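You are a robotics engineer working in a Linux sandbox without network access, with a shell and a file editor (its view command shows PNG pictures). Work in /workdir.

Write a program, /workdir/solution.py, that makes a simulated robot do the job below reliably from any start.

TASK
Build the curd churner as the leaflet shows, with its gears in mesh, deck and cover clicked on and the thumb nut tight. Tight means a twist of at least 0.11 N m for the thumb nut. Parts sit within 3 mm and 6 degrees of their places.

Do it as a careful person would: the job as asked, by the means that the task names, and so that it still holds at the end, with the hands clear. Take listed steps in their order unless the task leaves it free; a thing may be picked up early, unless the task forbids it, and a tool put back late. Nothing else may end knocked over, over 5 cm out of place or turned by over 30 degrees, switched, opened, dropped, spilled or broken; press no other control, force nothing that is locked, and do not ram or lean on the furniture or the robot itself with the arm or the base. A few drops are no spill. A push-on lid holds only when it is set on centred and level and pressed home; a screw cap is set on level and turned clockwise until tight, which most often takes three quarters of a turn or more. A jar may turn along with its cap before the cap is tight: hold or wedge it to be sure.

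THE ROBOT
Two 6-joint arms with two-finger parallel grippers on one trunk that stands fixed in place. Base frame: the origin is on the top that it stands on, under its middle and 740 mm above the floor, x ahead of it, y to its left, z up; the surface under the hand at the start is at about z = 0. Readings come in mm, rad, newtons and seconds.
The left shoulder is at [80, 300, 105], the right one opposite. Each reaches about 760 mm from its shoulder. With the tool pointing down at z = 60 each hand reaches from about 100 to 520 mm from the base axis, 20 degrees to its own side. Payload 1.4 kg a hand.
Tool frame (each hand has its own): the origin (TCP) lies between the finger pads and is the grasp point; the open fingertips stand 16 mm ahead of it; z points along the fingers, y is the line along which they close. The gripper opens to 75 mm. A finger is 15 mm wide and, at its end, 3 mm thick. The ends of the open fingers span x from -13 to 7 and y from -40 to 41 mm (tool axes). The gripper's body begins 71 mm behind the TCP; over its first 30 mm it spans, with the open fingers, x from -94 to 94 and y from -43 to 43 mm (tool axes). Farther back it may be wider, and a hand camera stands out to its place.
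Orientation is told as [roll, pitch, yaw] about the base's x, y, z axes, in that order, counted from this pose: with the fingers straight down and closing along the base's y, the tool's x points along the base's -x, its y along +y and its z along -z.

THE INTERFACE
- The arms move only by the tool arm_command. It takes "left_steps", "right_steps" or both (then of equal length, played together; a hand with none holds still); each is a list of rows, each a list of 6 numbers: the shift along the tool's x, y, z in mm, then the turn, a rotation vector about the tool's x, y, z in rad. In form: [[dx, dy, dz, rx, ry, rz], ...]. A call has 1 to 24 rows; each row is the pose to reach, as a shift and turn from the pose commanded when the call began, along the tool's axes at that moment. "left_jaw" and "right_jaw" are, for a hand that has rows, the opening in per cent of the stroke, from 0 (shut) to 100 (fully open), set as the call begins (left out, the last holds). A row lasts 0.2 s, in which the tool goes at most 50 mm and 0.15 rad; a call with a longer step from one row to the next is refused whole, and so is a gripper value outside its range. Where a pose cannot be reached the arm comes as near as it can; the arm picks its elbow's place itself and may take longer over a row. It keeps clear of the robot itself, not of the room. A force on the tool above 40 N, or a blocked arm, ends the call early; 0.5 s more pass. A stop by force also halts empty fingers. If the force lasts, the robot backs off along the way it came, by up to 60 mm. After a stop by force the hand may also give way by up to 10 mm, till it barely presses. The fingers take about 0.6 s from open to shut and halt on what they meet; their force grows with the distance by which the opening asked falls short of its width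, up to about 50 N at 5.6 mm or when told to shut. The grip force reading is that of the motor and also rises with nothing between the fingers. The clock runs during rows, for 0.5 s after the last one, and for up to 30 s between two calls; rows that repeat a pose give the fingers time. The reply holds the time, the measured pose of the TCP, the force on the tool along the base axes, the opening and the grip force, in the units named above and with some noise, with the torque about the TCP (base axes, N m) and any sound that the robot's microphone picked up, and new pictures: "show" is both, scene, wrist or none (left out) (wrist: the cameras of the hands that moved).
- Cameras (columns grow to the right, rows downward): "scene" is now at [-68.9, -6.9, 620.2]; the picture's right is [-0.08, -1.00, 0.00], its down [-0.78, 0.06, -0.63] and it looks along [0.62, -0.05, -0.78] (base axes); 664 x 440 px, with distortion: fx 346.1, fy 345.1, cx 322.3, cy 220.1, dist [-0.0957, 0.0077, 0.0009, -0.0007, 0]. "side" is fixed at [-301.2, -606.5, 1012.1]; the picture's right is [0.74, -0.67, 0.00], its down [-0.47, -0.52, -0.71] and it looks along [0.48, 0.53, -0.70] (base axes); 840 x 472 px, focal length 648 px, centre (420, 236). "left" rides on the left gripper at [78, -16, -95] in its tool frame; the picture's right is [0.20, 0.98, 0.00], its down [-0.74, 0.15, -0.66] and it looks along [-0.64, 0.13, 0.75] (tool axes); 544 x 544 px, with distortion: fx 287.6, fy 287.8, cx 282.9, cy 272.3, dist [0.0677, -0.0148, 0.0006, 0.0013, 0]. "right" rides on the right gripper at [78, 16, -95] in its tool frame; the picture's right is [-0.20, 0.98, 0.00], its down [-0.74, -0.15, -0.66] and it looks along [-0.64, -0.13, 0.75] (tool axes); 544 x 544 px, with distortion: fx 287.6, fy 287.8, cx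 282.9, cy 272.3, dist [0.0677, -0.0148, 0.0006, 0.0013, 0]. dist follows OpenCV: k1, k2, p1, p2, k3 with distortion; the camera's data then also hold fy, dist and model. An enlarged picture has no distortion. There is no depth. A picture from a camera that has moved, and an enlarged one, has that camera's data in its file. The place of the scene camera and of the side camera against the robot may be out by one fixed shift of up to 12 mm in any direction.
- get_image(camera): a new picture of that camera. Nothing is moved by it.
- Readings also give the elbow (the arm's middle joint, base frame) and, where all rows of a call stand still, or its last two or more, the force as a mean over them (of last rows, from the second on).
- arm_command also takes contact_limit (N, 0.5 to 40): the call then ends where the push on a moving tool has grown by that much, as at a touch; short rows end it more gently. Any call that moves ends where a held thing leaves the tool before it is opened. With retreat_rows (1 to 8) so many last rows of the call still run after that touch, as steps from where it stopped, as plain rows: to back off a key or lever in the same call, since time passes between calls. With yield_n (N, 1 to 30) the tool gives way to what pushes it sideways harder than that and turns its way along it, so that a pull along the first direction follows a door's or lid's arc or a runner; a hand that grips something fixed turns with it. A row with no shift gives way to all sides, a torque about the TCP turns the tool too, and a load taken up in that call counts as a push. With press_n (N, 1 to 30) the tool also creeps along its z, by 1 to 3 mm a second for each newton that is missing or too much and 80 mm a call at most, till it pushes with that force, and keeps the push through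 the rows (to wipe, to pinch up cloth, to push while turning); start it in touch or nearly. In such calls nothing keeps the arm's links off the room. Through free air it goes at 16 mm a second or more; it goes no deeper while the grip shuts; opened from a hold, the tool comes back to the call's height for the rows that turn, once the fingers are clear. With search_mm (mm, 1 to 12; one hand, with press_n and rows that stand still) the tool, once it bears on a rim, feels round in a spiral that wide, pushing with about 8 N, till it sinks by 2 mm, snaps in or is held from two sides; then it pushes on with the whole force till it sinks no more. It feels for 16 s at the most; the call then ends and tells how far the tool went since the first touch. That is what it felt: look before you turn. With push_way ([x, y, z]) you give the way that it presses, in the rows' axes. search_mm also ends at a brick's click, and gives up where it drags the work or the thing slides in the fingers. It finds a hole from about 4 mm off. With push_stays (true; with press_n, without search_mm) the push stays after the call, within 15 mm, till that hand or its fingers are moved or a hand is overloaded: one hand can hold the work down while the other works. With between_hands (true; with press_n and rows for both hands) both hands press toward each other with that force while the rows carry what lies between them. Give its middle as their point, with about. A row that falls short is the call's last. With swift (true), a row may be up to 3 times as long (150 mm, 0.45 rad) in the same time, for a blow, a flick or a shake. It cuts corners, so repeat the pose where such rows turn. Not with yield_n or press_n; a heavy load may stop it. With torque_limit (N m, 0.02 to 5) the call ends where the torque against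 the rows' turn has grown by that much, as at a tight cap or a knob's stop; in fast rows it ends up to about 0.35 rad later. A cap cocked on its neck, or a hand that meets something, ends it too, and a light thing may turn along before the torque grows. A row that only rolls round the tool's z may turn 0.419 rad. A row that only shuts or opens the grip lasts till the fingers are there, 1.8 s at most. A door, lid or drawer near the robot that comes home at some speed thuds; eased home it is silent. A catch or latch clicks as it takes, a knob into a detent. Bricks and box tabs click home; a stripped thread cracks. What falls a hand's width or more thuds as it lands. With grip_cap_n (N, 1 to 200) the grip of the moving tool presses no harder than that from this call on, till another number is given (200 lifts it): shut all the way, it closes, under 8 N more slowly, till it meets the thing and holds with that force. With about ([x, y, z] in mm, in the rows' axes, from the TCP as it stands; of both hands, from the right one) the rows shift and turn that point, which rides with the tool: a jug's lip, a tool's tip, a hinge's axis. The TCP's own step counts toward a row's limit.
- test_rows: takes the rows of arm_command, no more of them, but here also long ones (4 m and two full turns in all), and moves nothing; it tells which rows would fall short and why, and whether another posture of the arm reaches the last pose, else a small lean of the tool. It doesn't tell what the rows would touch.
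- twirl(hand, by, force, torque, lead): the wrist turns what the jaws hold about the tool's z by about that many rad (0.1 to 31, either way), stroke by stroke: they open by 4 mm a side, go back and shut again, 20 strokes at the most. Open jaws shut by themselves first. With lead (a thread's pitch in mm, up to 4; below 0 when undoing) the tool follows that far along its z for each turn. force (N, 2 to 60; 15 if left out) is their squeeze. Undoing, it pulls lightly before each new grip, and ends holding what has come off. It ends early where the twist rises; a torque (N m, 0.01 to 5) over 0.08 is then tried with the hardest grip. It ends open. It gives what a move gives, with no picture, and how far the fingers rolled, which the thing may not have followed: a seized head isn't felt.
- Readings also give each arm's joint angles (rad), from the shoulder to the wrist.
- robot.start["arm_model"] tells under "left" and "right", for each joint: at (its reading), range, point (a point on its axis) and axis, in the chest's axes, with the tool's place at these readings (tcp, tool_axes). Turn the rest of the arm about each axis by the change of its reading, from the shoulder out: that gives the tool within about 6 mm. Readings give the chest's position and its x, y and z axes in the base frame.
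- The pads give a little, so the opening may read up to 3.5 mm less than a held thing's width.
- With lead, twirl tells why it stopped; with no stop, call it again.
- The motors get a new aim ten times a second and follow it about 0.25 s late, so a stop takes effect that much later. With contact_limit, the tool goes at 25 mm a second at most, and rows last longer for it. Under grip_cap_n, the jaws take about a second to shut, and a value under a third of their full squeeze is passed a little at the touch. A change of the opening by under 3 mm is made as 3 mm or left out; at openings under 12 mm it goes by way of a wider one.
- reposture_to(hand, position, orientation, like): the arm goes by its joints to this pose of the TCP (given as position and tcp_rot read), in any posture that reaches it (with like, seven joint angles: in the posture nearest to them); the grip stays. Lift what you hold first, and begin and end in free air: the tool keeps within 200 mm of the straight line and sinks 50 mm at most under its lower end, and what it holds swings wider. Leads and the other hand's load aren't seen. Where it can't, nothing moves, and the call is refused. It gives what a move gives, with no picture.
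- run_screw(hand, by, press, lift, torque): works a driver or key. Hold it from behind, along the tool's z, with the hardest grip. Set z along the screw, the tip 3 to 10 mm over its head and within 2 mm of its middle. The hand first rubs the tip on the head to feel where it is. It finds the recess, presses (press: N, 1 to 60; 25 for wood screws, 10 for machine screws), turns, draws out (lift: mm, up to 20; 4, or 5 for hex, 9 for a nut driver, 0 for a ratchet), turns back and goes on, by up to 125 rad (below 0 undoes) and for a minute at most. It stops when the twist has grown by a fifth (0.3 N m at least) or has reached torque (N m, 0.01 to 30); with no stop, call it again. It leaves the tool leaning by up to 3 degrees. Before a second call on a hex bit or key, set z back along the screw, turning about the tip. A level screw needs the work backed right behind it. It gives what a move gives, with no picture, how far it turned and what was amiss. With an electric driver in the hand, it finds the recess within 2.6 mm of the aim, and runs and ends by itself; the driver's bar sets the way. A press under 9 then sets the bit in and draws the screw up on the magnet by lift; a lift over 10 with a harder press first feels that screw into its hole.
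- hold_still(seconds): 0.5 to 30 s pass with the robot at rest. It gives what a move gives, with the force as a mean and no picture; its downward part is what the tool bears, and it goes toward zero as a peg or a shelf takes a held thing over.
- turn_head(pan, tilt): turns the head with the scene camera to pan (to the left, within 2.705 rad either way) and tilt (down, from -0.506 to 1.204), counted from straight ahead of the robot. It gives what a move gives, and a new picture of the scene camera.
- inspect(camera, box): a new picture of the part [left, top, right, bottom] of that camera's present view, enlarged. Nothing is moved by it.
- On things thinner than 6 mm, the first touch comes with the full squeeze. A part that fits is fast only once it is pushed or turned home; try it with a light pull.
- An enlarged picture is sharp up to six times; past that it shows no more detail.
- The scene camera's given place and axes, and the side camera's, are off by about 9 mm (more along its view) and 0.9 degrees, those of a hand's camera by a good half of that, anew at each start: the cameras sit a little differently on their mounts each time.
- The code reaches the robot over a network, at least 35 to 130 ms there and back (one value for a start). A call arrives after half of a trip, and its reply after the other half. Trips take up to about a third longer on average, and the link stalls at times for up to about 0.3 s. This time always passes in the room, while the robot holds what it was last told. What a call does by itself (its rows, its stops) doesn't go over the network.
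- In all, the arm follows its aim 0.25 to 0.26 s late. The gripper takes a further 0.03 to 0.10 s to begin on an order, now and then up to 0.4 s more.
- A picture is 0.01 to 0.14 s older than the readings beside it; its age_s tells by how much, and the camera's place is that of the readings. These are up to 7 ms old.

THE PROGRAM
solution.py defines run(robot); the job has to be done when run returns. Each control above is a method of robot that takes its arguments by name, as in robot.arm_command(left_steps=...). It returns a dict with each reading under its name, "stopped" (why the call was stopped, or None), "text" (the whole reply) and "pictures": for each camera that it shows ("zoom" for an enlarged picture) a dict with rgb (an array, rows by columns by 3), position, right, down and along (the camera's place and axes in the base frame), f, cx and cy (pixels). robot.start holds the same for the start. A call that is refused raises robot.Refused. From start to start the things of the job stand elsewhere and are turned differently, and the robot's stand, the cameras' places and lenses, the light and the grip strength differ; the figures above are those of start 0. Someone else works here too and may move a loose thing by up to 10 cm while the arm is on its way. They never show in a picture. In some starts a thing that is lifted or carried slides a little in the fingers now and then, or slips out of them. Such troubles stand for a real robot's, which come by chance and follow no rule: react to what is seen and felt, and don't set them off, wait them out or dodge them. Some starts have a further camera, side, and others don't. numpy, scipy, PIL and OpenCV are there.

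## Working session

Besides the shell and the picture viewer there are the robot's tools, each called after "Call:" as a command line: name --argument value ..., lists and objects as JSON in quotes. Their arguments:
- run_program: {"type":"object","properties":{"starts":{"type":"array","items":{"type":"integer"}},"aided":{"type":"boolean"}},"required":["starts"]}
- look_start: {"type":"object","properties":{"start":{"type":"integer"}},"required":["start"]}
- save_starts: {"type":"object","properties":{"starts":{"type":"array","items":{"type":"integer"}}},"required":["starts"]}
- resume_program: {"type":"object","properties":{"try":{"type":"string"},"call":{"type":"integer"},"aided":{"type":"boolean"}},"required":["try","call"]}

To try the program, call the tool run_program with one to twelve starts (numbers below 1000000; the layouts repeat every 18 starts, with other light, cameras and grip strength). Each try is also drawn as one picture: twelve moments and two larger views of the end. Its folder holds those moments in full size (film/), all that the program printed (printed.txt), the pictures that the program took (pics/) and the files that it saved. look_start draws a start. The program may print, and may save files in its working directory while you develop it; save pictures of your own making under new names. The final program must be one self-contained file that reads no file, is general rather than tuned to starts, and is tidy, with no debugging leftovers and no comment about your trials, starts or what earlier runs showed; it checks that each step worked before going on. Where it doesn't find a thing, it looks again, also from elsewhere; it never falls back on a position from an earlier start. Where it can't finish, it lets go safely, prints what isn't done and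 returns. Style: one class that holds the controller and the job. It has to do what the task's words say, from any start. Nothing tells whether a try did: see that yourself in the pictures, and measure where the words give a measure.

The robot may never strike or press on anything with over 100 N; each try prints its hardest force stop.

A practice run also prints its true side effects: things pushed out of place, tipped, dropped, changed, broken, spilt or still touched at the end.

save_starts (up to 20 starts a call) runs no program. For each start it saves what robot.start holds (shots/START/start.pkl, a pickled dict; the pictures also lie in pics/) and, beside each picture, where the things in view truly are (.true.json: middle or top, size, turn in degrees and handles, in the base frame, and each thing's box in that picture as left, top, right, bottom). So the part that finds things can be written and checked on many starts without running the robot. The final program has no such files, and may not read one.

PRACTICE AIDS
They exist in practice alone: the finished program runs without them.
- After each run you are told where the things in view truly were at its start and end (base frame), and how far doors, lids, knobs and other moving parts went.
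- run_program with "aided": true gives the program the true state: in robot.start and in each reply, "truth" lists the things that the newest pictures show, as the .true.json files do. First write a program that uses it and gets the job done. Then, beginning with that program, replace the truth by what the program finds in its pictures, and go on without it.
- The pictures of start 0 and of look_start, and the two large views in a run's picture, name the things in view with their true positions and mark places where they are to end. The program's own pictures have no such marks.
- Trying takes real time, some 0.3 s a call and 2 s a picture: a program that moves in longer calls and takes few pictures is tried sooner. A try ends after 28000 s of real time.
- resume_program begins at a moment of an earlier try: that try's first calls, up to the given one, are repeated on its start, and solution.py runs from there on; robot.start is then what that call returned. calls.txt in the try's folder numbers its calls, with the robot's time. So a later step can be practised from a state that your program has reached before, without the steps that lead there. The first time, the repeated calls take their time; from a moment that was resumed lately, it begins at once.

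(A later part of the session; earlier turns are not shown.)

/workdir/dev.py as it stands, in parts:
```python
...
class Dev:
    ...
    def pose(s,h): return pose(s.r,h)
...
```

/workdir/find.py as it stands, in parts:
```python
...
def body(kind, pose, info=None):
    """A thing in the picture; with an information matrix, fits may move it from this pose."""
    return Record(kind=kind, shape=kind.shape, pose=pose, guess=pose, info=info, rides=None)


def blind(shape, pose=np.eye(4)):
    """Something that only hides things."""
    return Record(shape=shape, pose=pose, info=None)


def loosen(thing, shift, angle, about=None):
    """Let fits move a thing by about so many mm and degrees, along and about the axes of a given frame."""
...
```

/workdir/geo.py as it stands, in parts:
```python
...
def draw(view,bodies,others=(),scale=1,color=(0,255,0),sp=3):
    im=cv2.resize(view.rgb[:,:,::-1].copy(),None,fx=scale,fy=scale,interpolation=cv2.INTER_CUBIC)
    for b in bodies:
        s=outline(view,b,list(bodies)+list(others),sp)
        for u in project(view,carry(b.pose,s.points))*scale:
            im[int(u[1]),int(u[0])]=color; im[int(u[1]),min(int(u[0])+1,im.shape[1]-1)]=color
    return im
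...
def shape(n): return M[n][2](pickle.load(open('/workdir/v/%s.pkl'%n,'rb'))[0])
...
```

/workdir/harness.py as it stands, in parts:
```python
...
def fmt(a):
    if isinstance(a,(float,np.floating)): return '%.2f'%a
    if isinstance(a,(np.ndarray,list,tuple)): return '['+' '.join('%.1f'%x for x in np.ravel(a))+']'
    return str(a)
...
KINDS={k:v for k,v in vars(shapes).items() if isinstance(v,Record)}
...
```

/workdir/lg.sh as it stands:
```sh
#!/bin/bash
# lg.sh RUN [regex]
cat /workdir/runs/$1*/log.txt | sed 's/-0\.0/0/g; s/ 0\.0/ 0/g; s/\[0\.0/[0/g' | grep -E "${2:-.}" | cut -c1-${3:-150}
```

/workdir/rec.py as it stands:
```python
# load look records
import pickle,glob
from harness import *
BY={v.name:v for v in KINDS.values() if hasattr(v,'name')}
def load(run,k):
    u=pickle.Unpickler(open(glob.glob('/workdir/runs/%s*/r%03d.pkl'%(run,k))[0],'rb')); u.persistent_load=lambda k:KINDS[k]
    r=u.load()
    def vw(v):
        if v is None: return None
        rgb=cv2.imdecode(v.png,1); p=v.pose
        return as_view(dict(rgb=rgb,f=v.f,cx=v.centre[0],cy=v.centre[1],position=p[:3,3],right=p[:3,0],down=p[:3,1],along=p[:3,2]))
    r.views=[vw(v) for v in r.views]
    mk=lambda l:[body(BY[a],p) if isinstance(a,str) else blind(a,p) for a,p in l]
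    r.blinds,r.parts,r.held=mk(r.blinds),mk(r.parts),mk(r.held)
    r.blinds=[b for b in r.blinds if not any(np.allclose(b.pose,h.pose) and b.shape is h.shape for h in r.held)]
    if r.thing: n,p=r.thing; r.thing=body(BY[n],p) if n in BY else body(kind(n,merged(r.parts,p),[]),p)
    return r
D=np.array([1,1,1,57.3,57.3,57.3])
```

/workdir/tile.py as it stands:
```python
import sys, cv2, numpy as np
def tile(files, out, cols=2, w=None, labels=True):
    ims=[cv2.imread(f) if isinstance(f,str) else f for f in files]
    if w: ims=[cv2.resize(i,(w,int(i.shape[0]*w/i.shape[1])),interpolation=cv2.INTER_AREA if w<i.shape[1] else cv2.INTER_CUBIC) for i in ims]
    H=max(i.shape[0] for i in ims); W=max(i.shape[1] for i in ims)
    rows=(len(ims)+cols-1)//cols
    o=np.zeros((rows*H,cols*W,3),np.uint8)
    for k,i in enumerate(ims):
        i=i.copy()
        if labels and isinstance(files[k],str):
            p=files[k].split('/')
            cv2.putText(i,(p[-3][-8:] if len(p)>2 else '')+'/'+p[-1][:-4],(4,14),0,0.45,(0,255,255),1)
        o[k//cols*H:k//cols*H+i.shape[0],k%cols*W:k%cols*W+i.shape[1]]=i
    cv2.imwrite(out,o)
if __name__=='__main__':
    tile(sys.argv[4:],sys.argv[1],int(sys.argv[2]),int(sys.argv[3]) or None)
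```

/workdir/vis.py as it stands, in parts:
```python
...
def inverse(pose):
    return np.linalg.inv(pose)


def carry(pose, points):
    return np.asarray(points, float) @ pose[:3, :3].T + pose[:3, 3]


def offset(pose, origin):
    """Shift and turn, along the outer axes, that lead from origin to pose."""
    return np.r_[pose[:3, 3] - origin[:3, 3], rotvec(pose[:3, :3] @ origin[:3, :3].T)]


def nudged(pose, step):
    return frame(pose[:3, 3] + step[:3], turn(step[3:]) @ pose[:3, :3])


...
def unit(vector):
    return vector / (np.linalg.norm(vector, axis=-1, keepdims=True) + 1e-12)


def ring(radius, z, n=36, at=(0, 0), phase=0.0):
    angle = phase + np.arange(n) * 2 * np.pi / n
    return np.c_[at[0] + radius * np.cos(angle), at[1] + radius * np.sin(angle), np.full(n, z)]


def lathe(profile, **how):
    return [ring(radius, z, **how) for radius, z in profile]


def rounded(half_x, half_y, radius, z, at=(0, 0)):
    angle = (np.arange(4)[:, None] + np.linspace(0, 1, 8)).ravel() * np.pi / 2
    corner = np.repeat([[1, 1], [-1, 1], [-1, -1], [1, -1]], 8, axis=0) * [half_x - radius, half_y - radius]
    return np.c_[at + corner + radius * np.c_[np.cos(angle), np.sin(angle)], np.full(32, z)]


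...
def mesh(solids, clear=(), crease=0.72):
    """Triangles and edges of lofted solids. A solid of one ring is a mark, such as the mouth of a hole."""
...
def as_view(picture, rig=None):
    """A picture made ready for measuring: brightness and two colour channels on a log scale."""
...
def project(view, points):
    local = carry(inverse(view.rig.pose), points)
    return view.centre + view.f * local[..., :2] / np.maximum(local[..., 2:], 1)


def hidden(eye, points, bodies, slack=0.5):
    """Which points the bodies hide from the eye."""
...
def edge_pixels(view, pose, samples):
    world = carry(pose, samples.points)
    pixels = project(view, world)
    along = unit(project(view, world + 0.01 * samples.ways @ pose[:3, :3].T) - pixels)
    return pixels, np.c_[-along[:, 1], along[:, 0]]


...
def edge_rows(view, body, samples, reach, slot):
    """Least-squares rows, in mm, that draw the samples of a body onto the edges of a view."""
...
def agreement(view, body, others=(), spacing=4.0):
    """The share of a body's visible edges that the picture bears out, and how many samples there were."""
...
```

```bash
cd /workdir && ./lg.sh 016 '^#' 150 | grep -v 'grip deck' | awk 'NR<26 || NR%4==0' | head -50; R=runs/016_start0; python tile.py v/a.png 1 1752 $(ls $R/o*look.jpg | sed -n '4p;$p')
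```

```text
#118 t187 SNAP
#118 t187 STEP deck left 3.54 15.00
#122 t196 o027 look deck 73/976 78/653 [-1.3 -0.3 2.4 -0.2 0.2 -0.1 0.2 0 -0.3 0.1]
#126 t200 o028 look deck 66/1074 80/559 [0.7 1.1 -0.1 0.1 0 0.2 0.1 0.1 -0.1 -0.1]
#130 t205 gripped 6.80 7.90
#143 t230 o031 look churner 70/171,64/1059 35/472,77/515 76/305,78/526 [0 1.0 1.3 -0.3 -0.3 0 0.2 0 -0.4 0.1]
#151 t240 off [-0.2 0.6 20.9 -0.3 -0.6 0.4]
#155 t240 o033 look churner 69/164,60/1079 36/519,71/464 79/295,78/528 [0.5 0.7 0 -0.1 0 -0.1 0.1 0.3 -0.2 0]
#159 t245 off [0.1 -0.3 22.5 -0.7 -0.7 -0.1]
#163 t245 o035 look churner 62/183,62/1063 36/522,72/449 78/288,81/526 [0 0 -0.2 0 0 0 0.1 -0.3 -0.2 0]
#163 t245 off [-0.1 -0.1 22.3 -0.7 -0.7 -0.1]
#164 t248 off [-0.5 1.1 13.7 0 -0.1 0.2]
#164 t248 off [-0.5 1.1 13.7 0 -0.1 0.2]
#169 t249 o037 look churner 73/248,60/1038 41/293,70/575 22/178,86/520 [1.7 -0.1 -2.2 0 0 -0.1 1.6 2.2 0.9 -0.2]
#172 t253 off [-0.2 -0.1 8.4 0 -0.5 -0.1]
#176 t253 o039 look churner 48/177,61/1046 48/362,75/578 25/168,88/529 [0.4 0.1 -0.5 0 0 0 0.2 -0.1 0.5 0.4]
#184 t262 off [-0.7 -0.4 8.8 0.3 -0.5 0.4]
#188 t262 o041 look churner 63/180,62/1046 39/405,75/570 23/174,87/537 [0.6 0.2 -0.5 0 -0.1 0 0 -0.5 0.3 -0.3]
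#196 t272 off [0 0.5 8.4 0.2 -0.5 -0.2]
#197 t274 off [-0.6 -0.9 0.8 -0.1 0 -0.1]
#199 t277 press 20 [-0.4 -0.2 18.2]
#200 t278 off [-1.1 -1.7 -0.3 0.5 -0.5 -0.7]
#200 t278 off [-1.1 -1.7 -0.3 0.5 -0.5 -0.7]
#205 t279 o043 look churner 43/147,66/1035 35/375,76/571 33/173,87/541 [0.3 0.4 0.1 -0.1 0.1 0.1 -1.9 0.6 0.1 -0.8]
#213 t288 off [0.6 -0.4 8.5 -0.1 -0.7 -0.2]
#226 t295 o047 look churner 61/172,63/1038 34/470,61/570 46/173,88/529 [0.3 0.3 0.1 0 -0.3 0 -0.1 0.3 0.1 -0.2]
#233 t305 off [1.4 1.1 -4.5 0.3 0 0.2]
#247 t317 off [0.5 -1.2 5.0 -0.6 -0.7 0]
#255 t323 o051 look churner 46/99,66/1044 24/384,72/574 75/170,83/532 [0.7 0.1 -0.4 0 0.1 0 0.3 1.0 -0.2 -0.2]
#274 t336 o055 look churner 40/117,65/1046 34/294,75/573 40/168,87/527 [1.2 0.6 -0.5 0 0 0.1 0.4 3.0 0.3 -1.2]
#285 t351 off [-0.1 -0.9 1.6 0 -0.4 -0.4]
#302 t361 o059 look churner 36/96,65/971 24/381,76/573 79/172,86/527 [0.5 -0.5 -0.9 0 0.1 -0.1 0 0.4 0 -0.3]
#314 t376 off [1.3 0 -1.5 -0.1 0.1 0.1]
#331 t387 o063 look churner 53/98,61/994 37/375,75/562 16/174,88/528 [-0.4 -0.6 -0.2 0 0 -0.3 -1.1 -0.1 0.2 -0.4]
```

View /workdir/v/a.png

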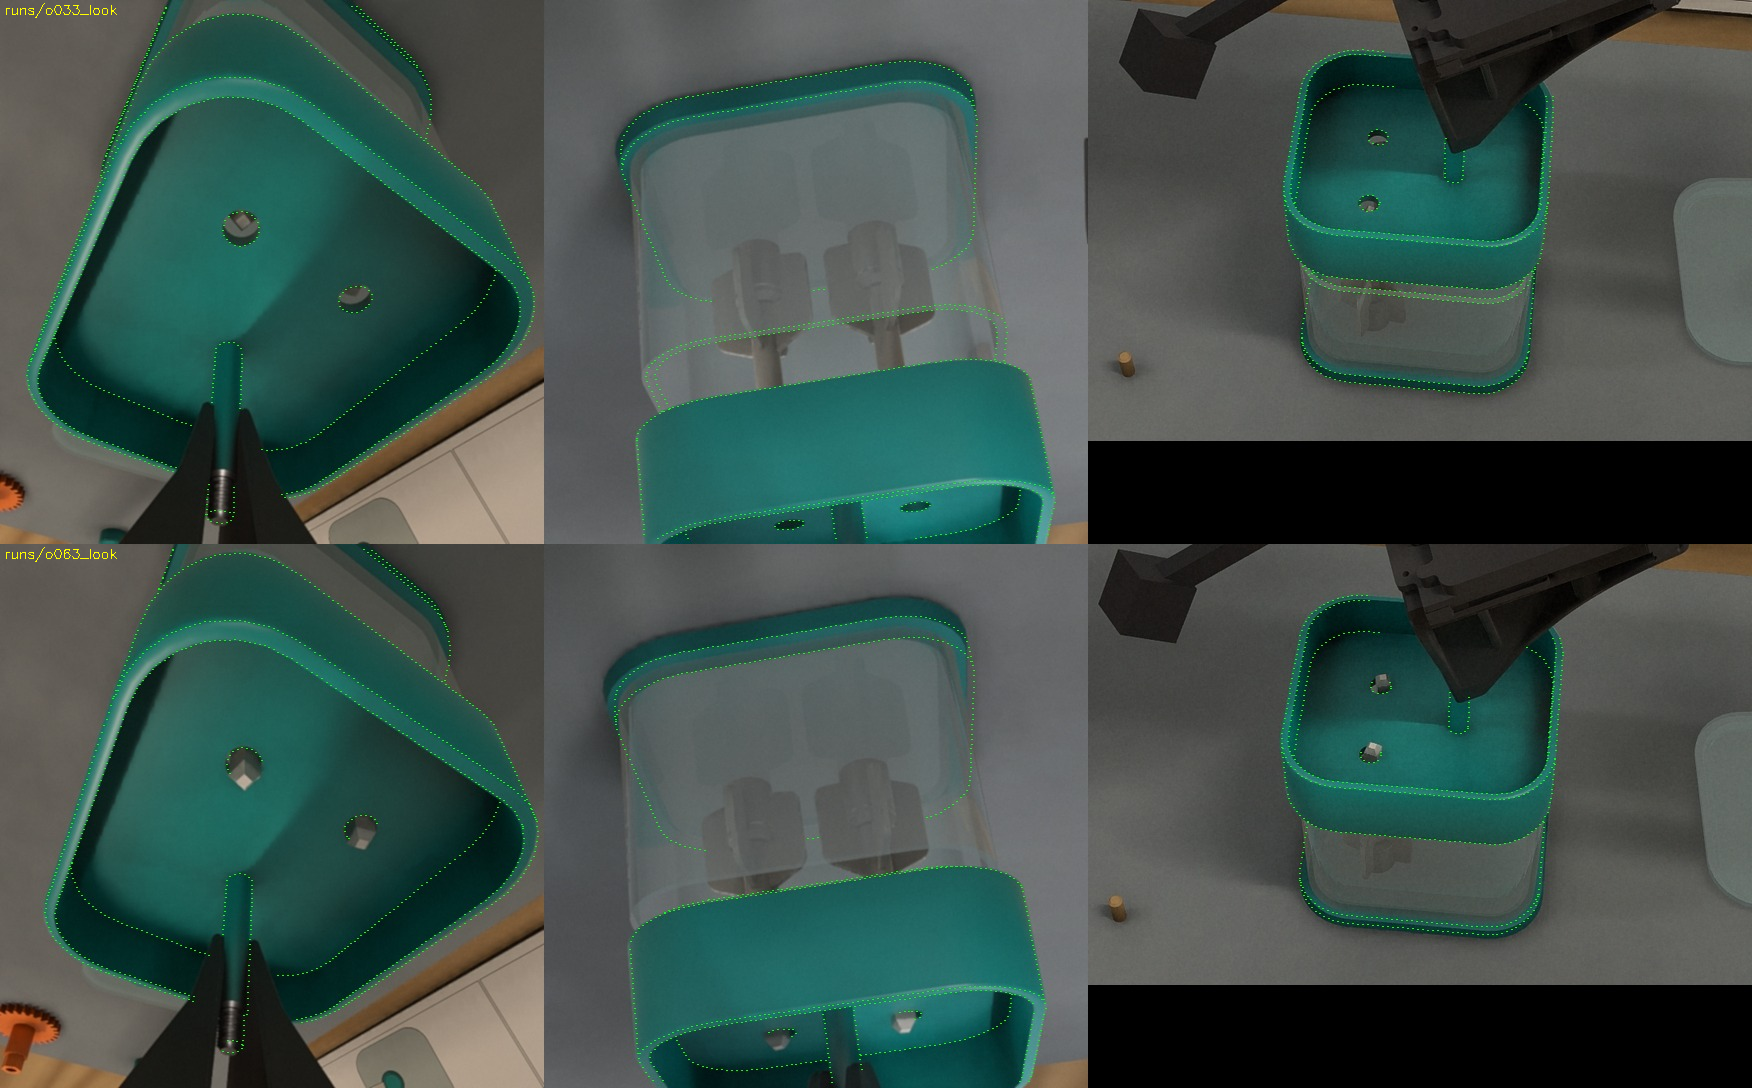

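```bash
cd /workdir && cat > t9.py <<'E'
from rec import *
r=load('016',33)
v=r.views[1]; a=cv2.resize(v.rgb[::-1,::-1,::-1][120:500,60:480].copy(),None,fx=2.2,fy=2.2,interpolation=cv2.INTER_CUBIC)
v=r.views[2]; b=cv2.resize(v.rgb[:,:,::-1][200:410,190:470].copy(),None,fx=3.3,fy=3.3,interpolation=cv2.INTER_CUBIC)
f=lambda im:np.clip((im.astype(float)-40)*2.0,0,255).astype(np.uint8)
b=np.pad(b,((0,a.shape[0]-b.shape[0]),(0,0),(0,0)))
cv2.imwrite('v/a.png',np.hstack([f(a),f(b)]))
print([ (v.rig.pose[:3,3],v.f) for v in r.views], r.thing.pose[:3,3], r.held[0].pose[:3,3])
E
python t9.py
```

```text
[(array([293.7, 113.8, 219.4]), 509.1), (array([ 329. , -308.3,  223.3]), 1333.6), (array([-75.5,   6.7, 631. ]), 1572.7)] [346.2  34.3   9.4] [346.2  34.9  95.4]
```

View /workdir/v/a.png

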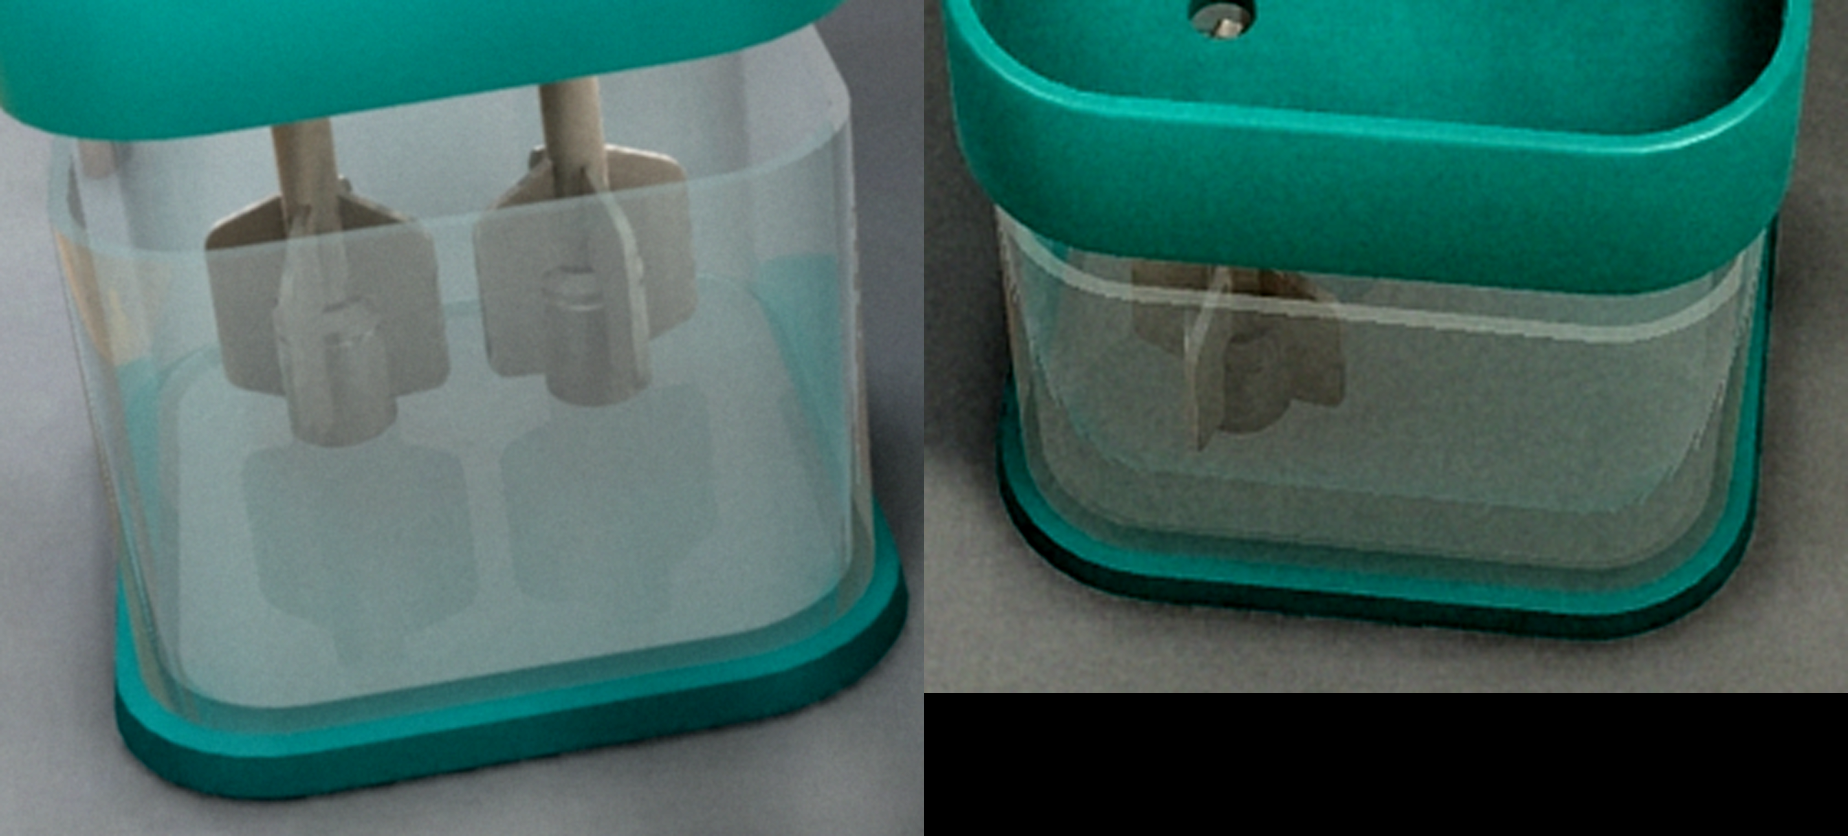

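```bash
cd /workdir && cat > ba.py <<'E'
# bundle adjustment of shape parameters over look records
from rec import *
import vis
def outline2(view, body, others=(), spacing=5.0):
    shape = body.shape
    eye = carry(inverse(body.pose), view.rig.pose[:3, 3])
    front = (shape.normals * (eye - shape.points[shape.faces[:, 0]])).sum(1) > 0
    one, two = front[shape.edges[:, 2]], front[shape.edges[:, 3]]
    edges = shape.edges[(one != two) | (shape.sharp & one)]
    pixels = project(view, carry(body.pose, shape.points))
    length = np.linalg.norm(pixels[edges[:, 1]] - pixels[edges[:, 0]], axis=1).clip(1e-6, 4000)
    total = np.cumsum(length); marks = np.arange(spacing / 2, total[-1], spacing); which = np.searchsorted(total, marks)
    part = 1 - (total[which] - marks) / length[which]
    start, way = shape.points[edges[which, 0]], shape.points[edges[which, 1]] - shape.points[edges[which, 0]]
    points = start + part[:, None] * way; world = carry(body.pose, points); pixels = project(view, world)
    keep = ((pixels > 4) & (pixels < view.size - 5)).all(1) & ((world - view.rig.pose[:3, 3]) @ view.rig.pose[:3, 2] > 20)
    keep[keep] = ~hidden(view.rig.pose[:3, 3], world[keep], [body, *(o for o in others if o is not body)])
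    return Record(points=points[keep], ways=unit(way[keep]), ends=edges[which, :2][keep], part=part[keep])
def adjust(groups,models,p,free,sched,prior=1.0,verbose=True):
    # group: Record(views,bodies(with .model name),blinds); rigs/bodies with info are loose
    n=len(free); p0=dict(p)
    for reach in sched:
        sh={m:f(p) for m,f in models.items()}; dV={m:[(f({**p,k:p[k]+.01}).points-sh[m].points)/.01 for k in free] for m,f in models.items()}
        H=np.eye(n)/prior**2; g=np.array([(p0[k]-p[k]) for k in free])/prior**2; back=[]
        for G in groups:
            for b in G.bodies: b.shape=sh[b.model]
            loose=[t for t in list({id(v.rig):v.rig for v in G.views}.values())+G.bodies if t.info is not None]; slot={id(t):slice(6*i,6*i+6) for i,t in enumerate(loose)}; N=6*len(loose)
            A=np.zeros((N+n,N+n)); c=np.zeros(N+n)
            for t in loose: A[slot[id(t)],slot[id(t)]]=t.info; c[slot[id(t)]]=-t.info@offset(t.pose,t.guess)
            for v in G.views:
                for b in G.bodies:
                    s=outline2(v,b,G.bodies+G.blinds,5)
                    if not len(s.points): continue
                    sl,gap,w,sc=edge_rows(v,b,s,reach,slot)
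                    W=carry(b.pose,s.points); L=carry(inverse(v.rig.pose),W); _,nn=edge_pixels(v,b.pose,s)
                    push=np.c_[nn,-(nn*L[:,:2]).sum(1)/L[:,2]]@v.rig.pose[:3,:3].T@b.pose[:3,:3]
                    Js=np.array([(push*(d[s.ends[:,0]]*(1-s.part[:,None])+d[s.ends[:,1]]*s.part[:,None])).sum(1) for d in dV[b.model]]).reshape(n,len(gap)).T
                    J=np.c_[sl,Js]; w=w/4/(1+(gap/(.8*sc))**2)**2
                    A+=J.T@(J*w[:,None]); c+=J.T@(w*gap)
            Ai=np.linalg.inv(A[:N,:N]); B=A[:N,N:]
            H+=A[N:,N:]-B.T@Ai@B; g+=c[N:]-B.T@Ai@c[:N]; back.append((loose,slot,Ai,B,c[:N]))
        x=np.linalg.solve(H,g) if n else np.zeros(0)
        for k,d in zip(free,x): p[k]+=d
        for loose,slot,Ai,B,c in back:
            y=Ai@(c-B@x)
            for t in loose: t.pose=nudged(t.pose,y[slot[id(t)]])
    if verbose:
        print(' '.join('%s=%.2f'%(k,p[k]) for k in free))
        for G in groups[:verbose]: print('  ',' '.join(','.join('%.0f'%(100*agreement(v,b,G.bodies+G.blinds)[0]) for b in G.bodies) for v in G.views),[fmt(offset(b.pose,b.guess)*D) for b in G.bodies][:1],G.bodies[0].pose[2,3].round(1))
def sheet(G,name='v/a.png',scale=1):
    ims=[]
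    for v in G.views:
        v.rgb=np.asarray(v.rgb).astype(np.uint8); im=draw(v,G.bodies,G.blinds,sp=6,scale=scale); ims.append(np.pad(im,((0,max(0,544*scale-im.shape[0])),(0,0),(0,0))))
    cv2.imwrite(name,np.hstack(ims))
def oldload(run,k):
    u=pickle.Unpickler(open(glob.glob('/workdir/runs/%s*/r%03d.pkl'%(run,k))[0],'rb')); u.persistent_load=lambda k:KINDS[k]; r=u.load()
    def vw(v):
        rgb=cv2.imdecode(v.png,1); p=v.pose
        return as_view(dict(rgb=rgb,f=v.f,cx=v.centre[0],cy=v.centre[1],position=p[:3,3],right=p[:3,0],down=p[:3,1],along=p[:3,2]))
    r.views=[vw(v) for v in (r.view,r.scene) if v is not None]; r.blinds=[body(BY[a],p) if isinstance(a,str) else blind(a,p) for a,p in r.blinds]
    r.thing=body(BY.get(r.name,JAR),r.pose); r.held=[]; return r
def group(r,model,held=None,z=.3):
    for v in r.views:
        if v.rig.pose[2,3]<500: loosen(v.rig,4,.7)
    bs=[loosen(r.thing,[3,3,z],[.05,.05,3])]; bs[0].model=model
    if held: r.held[0].model=held; bs.append(loosen(r.held[0],3,2))
    return Record(views=r.views,bodies=bs,blinds=r.blinds)
def jar(p):
    return mesh([[rounded(p['a'],p['b'],p['r'],z) for z in(0,p['h'])]]+[lathe([(2.9,8),(2.9,p['p1']),(1.8,p['p1']+1.6)],n=16,at=(p['hx'],s*p['hy'])) for s in(1,-1)],
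     [[rounded(p['a']-p['i0'],p['b']-p['i0'],p['r']-p['i0'],p['h']+.05)],[rounded(p['wa'],p['wb'],p['wr'],p['top'])],[rounded(p['wa']-p['t'],p['wb']-p['t'],p['wr']-p['t'],p['top'])]])
def deck(p):
    return mesh([[rounded(p['da']-i,p['db']-i,p['dr']-i,z) for i,z in((0,0),(0,p['dh']),(p['dw'],p['dh']),(p['dw'],p['fl']))],lathe([(p['pr'],p['fl']),(p['pr'],p['p1d']),(p['tr'],p['p1d']+.8),(p['tr'],p['dtop'])],n=24,at=(p['px'],0))]+[[ring(p['hr'],p['fl'],at=(p['dx'],s*p['dy']))] for s in(1,-1)])
p=dict(a=54,b=50,r=24,h=6.5,i0=3,wa=51,wb=47,wr=21,t=2.4,top=70,p1=19.7,hx=-20.2,hy=18, da=54,db=50,dr=24,dh=30.3,dw=2.7,fl=10.6,px=14,pr=3.93,p1d=56.8,tr=3.2,dtop=66.5,dx=-20.2,dy=18,hr=4.25)
E
cat > t10.py <<'E'
from ba import *
Gs=[group(oldload('015',k),'jar') for k in (12,16,18,22,26)]+[group(load('016',k),'jar','deck') for k in (31,33,35)]+[group(load('016',k),'deck') for k in (27,28)]
for G in Gs: G.bodies[0].pose[2,3]=9; G.bodies[0].guess=G.bodies[0].pose
M=dict(jar=jar,deck=deck)
adjust(Gs,M,p,[],(2,1.5,1),verbose=0)
adjust(Gs,M,p,list(p),(2,2,1.5,1.5,1.2,1,1,.8,.6,.5,.5,.4),verbose=10)
pickle.dump(p,open('v/p.pkl','wb')); sheet(Gs[6],'v/a.png'); sheet(Gs[0],'v/b.png')
E
time python t10.py; python tile.py v/c.png 1 1752 v/a.png v/b.png
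```

```text
a=53.47 b=49.33 r=23.25 h=6.22 i0=3.57 wa=50.99 wb=47.00 wr=20.92 t=2.40 top=70.24 p1=19.91 hx=-20.43 hy=17.95 da=53.87 db=49.87 dr=23.82 dh=30.13 dw=2.79 fl=10.47 px=14.02 pr=3.86 p1d=55.31 tr=2.92 dtop=65.89 dx=-20.23 dy=17.98 hr=4.34
   62 75 ['[0.4 -0.3 0.1 -0.0 0.0 0.1]'] 9.1
   62 74 ['[0.6 0.1 0.0 -0.0 0.1 -0.1]'] 9.0
   64 75 ['[0.6 -0.4 0.1 -0.0 0.0 -0.0]'] 9.1
   65 75 ['[0.8 -0.1 0.1 -0.0 0.0 0.1]'] 9.1
   66 75 ['[1.0 0.2 0.0 -0.0 0.0 0.0]'] 9.0
   70,66 48,80 78,90 ['[0.9 0.1 -0.0 0.0 -0.0 -0.1]'] 9.0
   72,64 47,78 78,89 ['[0.7 -0.2 -0.0 -0.0 -0.0 -0.0]'] 9.0
   65,66 47,78 76,90 ['[0.6 -0.1 0.1 0.0 -0.0 -0.0]'] 9.1
   72 85 ['[-0.0 -0.0 -0.1 -0.0 -0.0 -0.1]'] 8.9
   67 86 ['[-0.2 -0.1 -0.1 0.0 -0.0 0.0]'] 8.9
real	0m5.095s
user	0m9.755s
sys	0m0.080s
```

View /workdir/v/c.png

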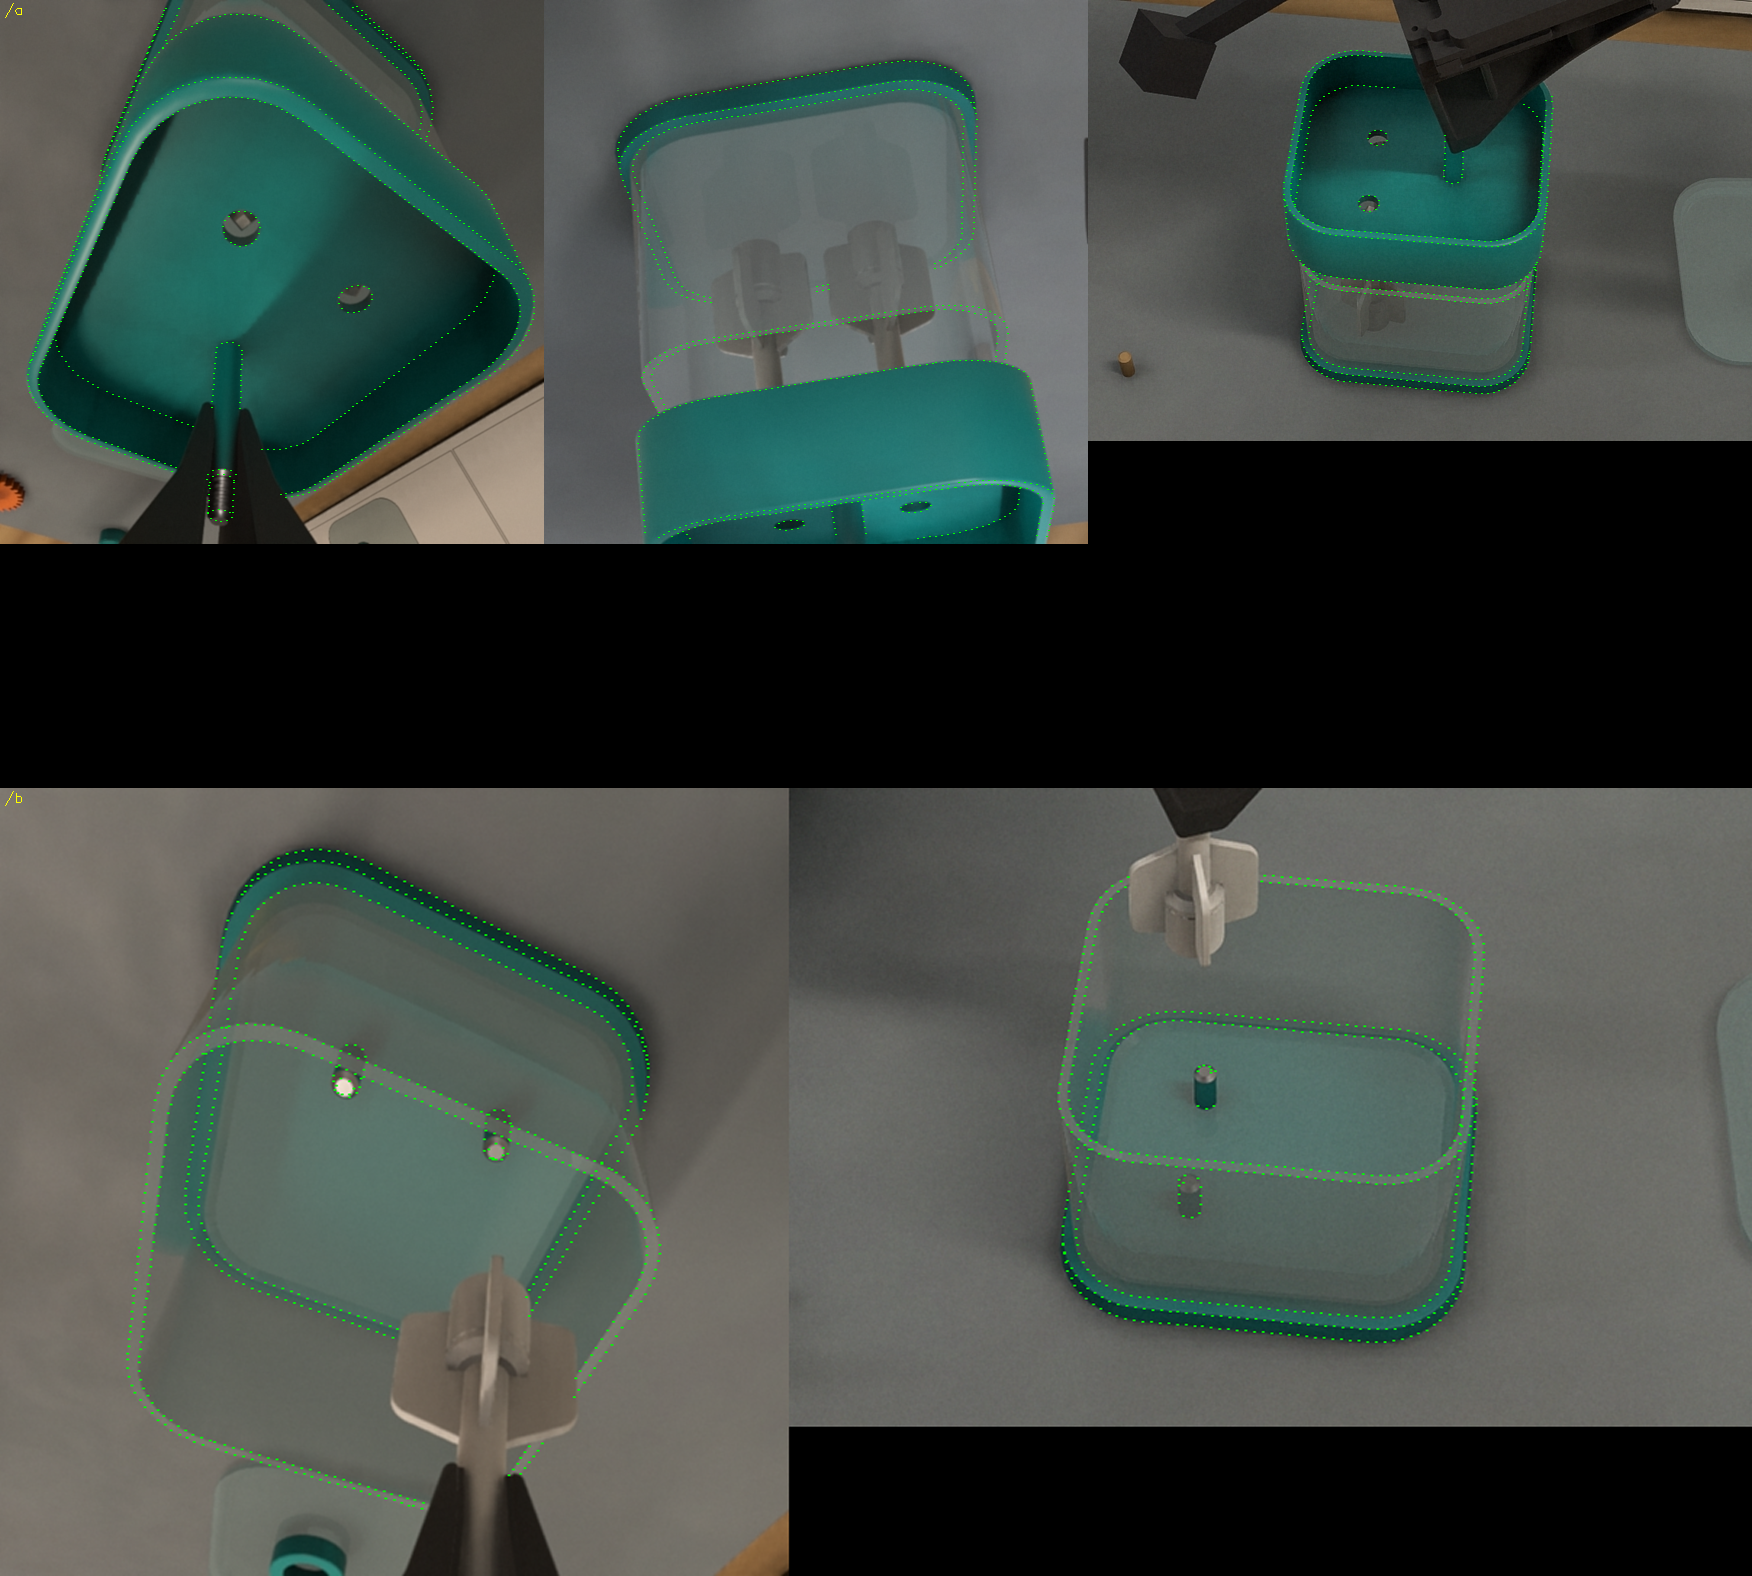

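```bash
cd /workdir && ./lg.sh 016 '^#' 120 | grep -v look | awk '/#196/,0' | uniq | awk '{$2=""; print}' | grep -E 'grip|press|heard' | head -32; ./lg.sh 013 'STEP|off|press|heard' 100 | awk '/STEP deck/,/STEP small/' | tail -8
```

```text
#199  press 20 [-0.4 -0.2 18.2]
#202  o042 grip deck 69/1029 [-0.2 -0.1 -0.1 -0.4 -0.3 -0.5]
#214  o044 grip deck 69/1026 [0 -0.3 -0.1 0.1 0 -0.2]
#223  o046 grip deck 67/1026 [0 -0.1 -0.1 -0.1 0 -0.1]
#232  press 20 [-0.5 -1.0 18.5]
#235  o048 grip deck 69/1028 [0 -0.1 -0.2 -0.2 0.1 -0.1]
#249  press 20 [-0.7 -0.1 17.4]
#252  o050 grip deck 67/1037 [0.9 -0.3 -0.6 0 1.2 -0.3]
#259  o052 grip deck 67/1023 [0 -0.1 0.1 0 0 -0.1]
#271  o054 grip deck 67/1025 [0 -0.1 0 0 0 -0.1]
#284  press 20 [0.6 -1.0 22.0]
#287  o056 grip deck 66/976 [0 0 0 -0.1 0 -0.2]
#299  o058 grip deck 66/972 [-0.1 -0.1 0.1 -0.1 -0.1 -0.1]
#313  press 20 [-0.7 -0.9 18.6]
#316  o060 grip deck 65/991 [0.4 -0.1 -0.2 -0.1 0.5 -0.4]
#328  o062 grip deck 66/978 [0 0 -0.1 -0.1 0.1 -0.1]
#153 t224 off [0.1 0.1 25.6 -0.4 0 -0.1]
#162 t230 off [-0.7 -0.4 24.6 -0.8 -0.1 -0.2]
#163 t232 off [1.2 0.1 15.4 -0.2 0 0.2]
#164 t234 off [0.3 0 0.7 -0.1 0 0.1]
#165 t235 off [0.7 -0.1 -0.6 -0.1 -0.1 0.1]
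#166 t237 press 20 [-1.9 1.4 19.0] {'stopped': None, 't': 236.7}
#167 t238 off [0.9 0.3 -1.1 0.1 -0.2 0.1]
#173 t242 STEP small gear left 3.55 15.00
```

```bash
cd /workdir && cat > t11.py <<'E'
from ba import *
p=pickle.load(open('v/p.pkl','rb')); M=dict(jar=jar,deck=deck)
G=group(load('016',33),'jar','deck'); G.bodies[0].pose[2,3]=9; adjust([G],M,p,[],(2,1.5,1,.8,.5),verbose=0); J=G.bodies[0].pose; print(J[:3,3])
for k in range(31,64,2):
    r=load('016',k); old=offset(r.held[0].pose,r.thing.pose)*D
    for v in r.views[:2]: pass
    r.thing.pose=J; G=group(r,'jar','deck'); loosen(G.bodies[0],.05,.02)
    adjust([G],M,p,[],(3,2.5,2,1.5,1.2,1,.8,.5,.5),verbose=0)
    print(k,fmt(old-[0,0,64.7,0,0,0]),fmt(offset(G.bodies[1].pose,J)*D-[0,0,64.7,0,0,0]),' '.join(','.join('%.0f'%(100*agreement(v,b,G.bodies+G.blinds)[0]) for b in G.bodies) for v in G.views))
E
python t11.py;  ./lg.sh 016 'off|look ch' 100 | awk '/#159/,0' | uniq | awk '{if ($3=="off") print $1,$4,$5,$6; else print $3}' | tr '\n' ' '
```

```text
[347.   34.1   9. ]
31 [0.9 1.3 23.6 -0.8 -0.4 0.2] [0.4 1.2 23.6 -0.8 -0.4 0.2] 71,66 47,80 77,90
33 [0.0 0.6 21.3 -0.4 -0.7 0.5] [-0.5 1.0 21.2 -0.3 -0.7 0.4] 71,64 47,78 79,89
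35 [0.1 -0.4 22.3 -0.7 -0.7 -0.1] [-0.4 -0.5 22.2 -0.7 -0.6 -0.2] 56,65 46,78 78,90
37 [1.3 -3.5 7.9 -0.3 -0.2 0.1] [2.4 -1.6 7.8 -0.3 0.6 -0.3] 56,58 17,76 78,63
39 [0.0 -0.3 7.5 0.3 -0.4 -0.5] [1.5 1.7 7.6 0.3 0.3 -0.4] 48,54 21,77 78,60
41 [0.1 0.3 8.2 0.3 -0.6 0.7] [0.8 1.6 10.0 -0.1 -0.1 0.6] 68,60 16,75 69,72
43 [0.4 -1.4 8.1 -0.0 -0.1 1.4] [-1.7 0.5 12.0 -0.5 -0.1 0.5] 65,71 44,78 79,89
45 [-0.9 1.3 7.3 -0.1 -0.6 -1.3] [0.2 2.0 9.8 -0.9 -0.2 -1.0] 47,70 13,75 75,77
47 [0.8 -0.2 9.0 -0.1 -0.9 -0.1] [0.5 0.8 13.6 -0.5 -0.5 0.1] 75,69 45,77 79,90
49 [0.2 0.5 9.4 -0.1 0.1 0.2] [-0.4 0.3 10.0 -0.5 0.3 0.3] 66,70 44,78 79,89
51 [0.6 0.2 8.9 1.2 0.7 0.6] [-0.0 0.9 9.9 0.9 0.9 0.5] 59,69 39,69 74,85
53 [0.1 0.8 7.3 -0.0 -0.2 0.0] [-0.8 0.6 8.6 -0.5 -0.1 -0.1] 53,69 40,71 73,85
55 [0.4 -1.9 7.6 0.2 -0.1 1.2] [-0.7 0.8 10.1 -0.5 -0.1 -0.1] 62,69 38,74 72,87
57 [-3.1 4.8 6.3 0.6 0.5 -1.1] [-3.1 4.2 6.3 -0.0 0.6 -1.1] 58,68 42,74 66,88
59 [-0.6 -0.4 8.0 -0.5 0.3 0.3] [-1.3 -0.6 9.0 -1.1 0.4 -0.0] 55,67 39,71 70,86
61 [0.2 -0.3 8.9 0.4 -0.1 0.3] [0.6 1.0 12.2 -0.6 -0.1 0.2] 60,68 37,77 69,87
63 [-0.4 0.8 7.6 0.2 -0.1 0.2] [-1.3 1.9 11.5 -1.0 -0.1 -0.2] 64,69 47,77 68,89
#159 [0.1 -0.3 22.5 o035 #163 [-0.1 -0.1 22.3 #164 [-0.5 1.1 13.7 o037 #172 [-0.2 -0.1 8.4 o039 #184 [-0.7 -0.4 8.8 o041 #196 [0 0.5 8.4 #197 [-0.6 -0.9 0.8 #200 [-1.1 -1.7 -0.3 o043 #213 [0.6 -0.4 8.5 o045 #222 [-0.2 -0.4 8.7 o047 #229 [-0.1 -0.1 7.4 #230 [0.2 -0.1 -0.5 #233 [1.4 1.1 -4.5 o049 #246 [0.6 -0.1 9.0 #247 [0.5 -1.2 5.0 #250 [2.5 0.8 -0.5 o051 #258 [0.4 0.1 8.0 o053 #270 [-0.8 0.3 8.3 o055 #281 [0.1 -0.3 8.5 #282 [0.1 -0.6 1.8 #285 [-0.1 -0.9 1.6 o057 #298 [-0.7 0.4 9.0 o059 #310 [0.4 0 8.5 #311 [0.1 -0.3 2.7 #314 [1.3 0 -1.5 o061 #327 [-0.7 0.9 8.0 o063 
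```

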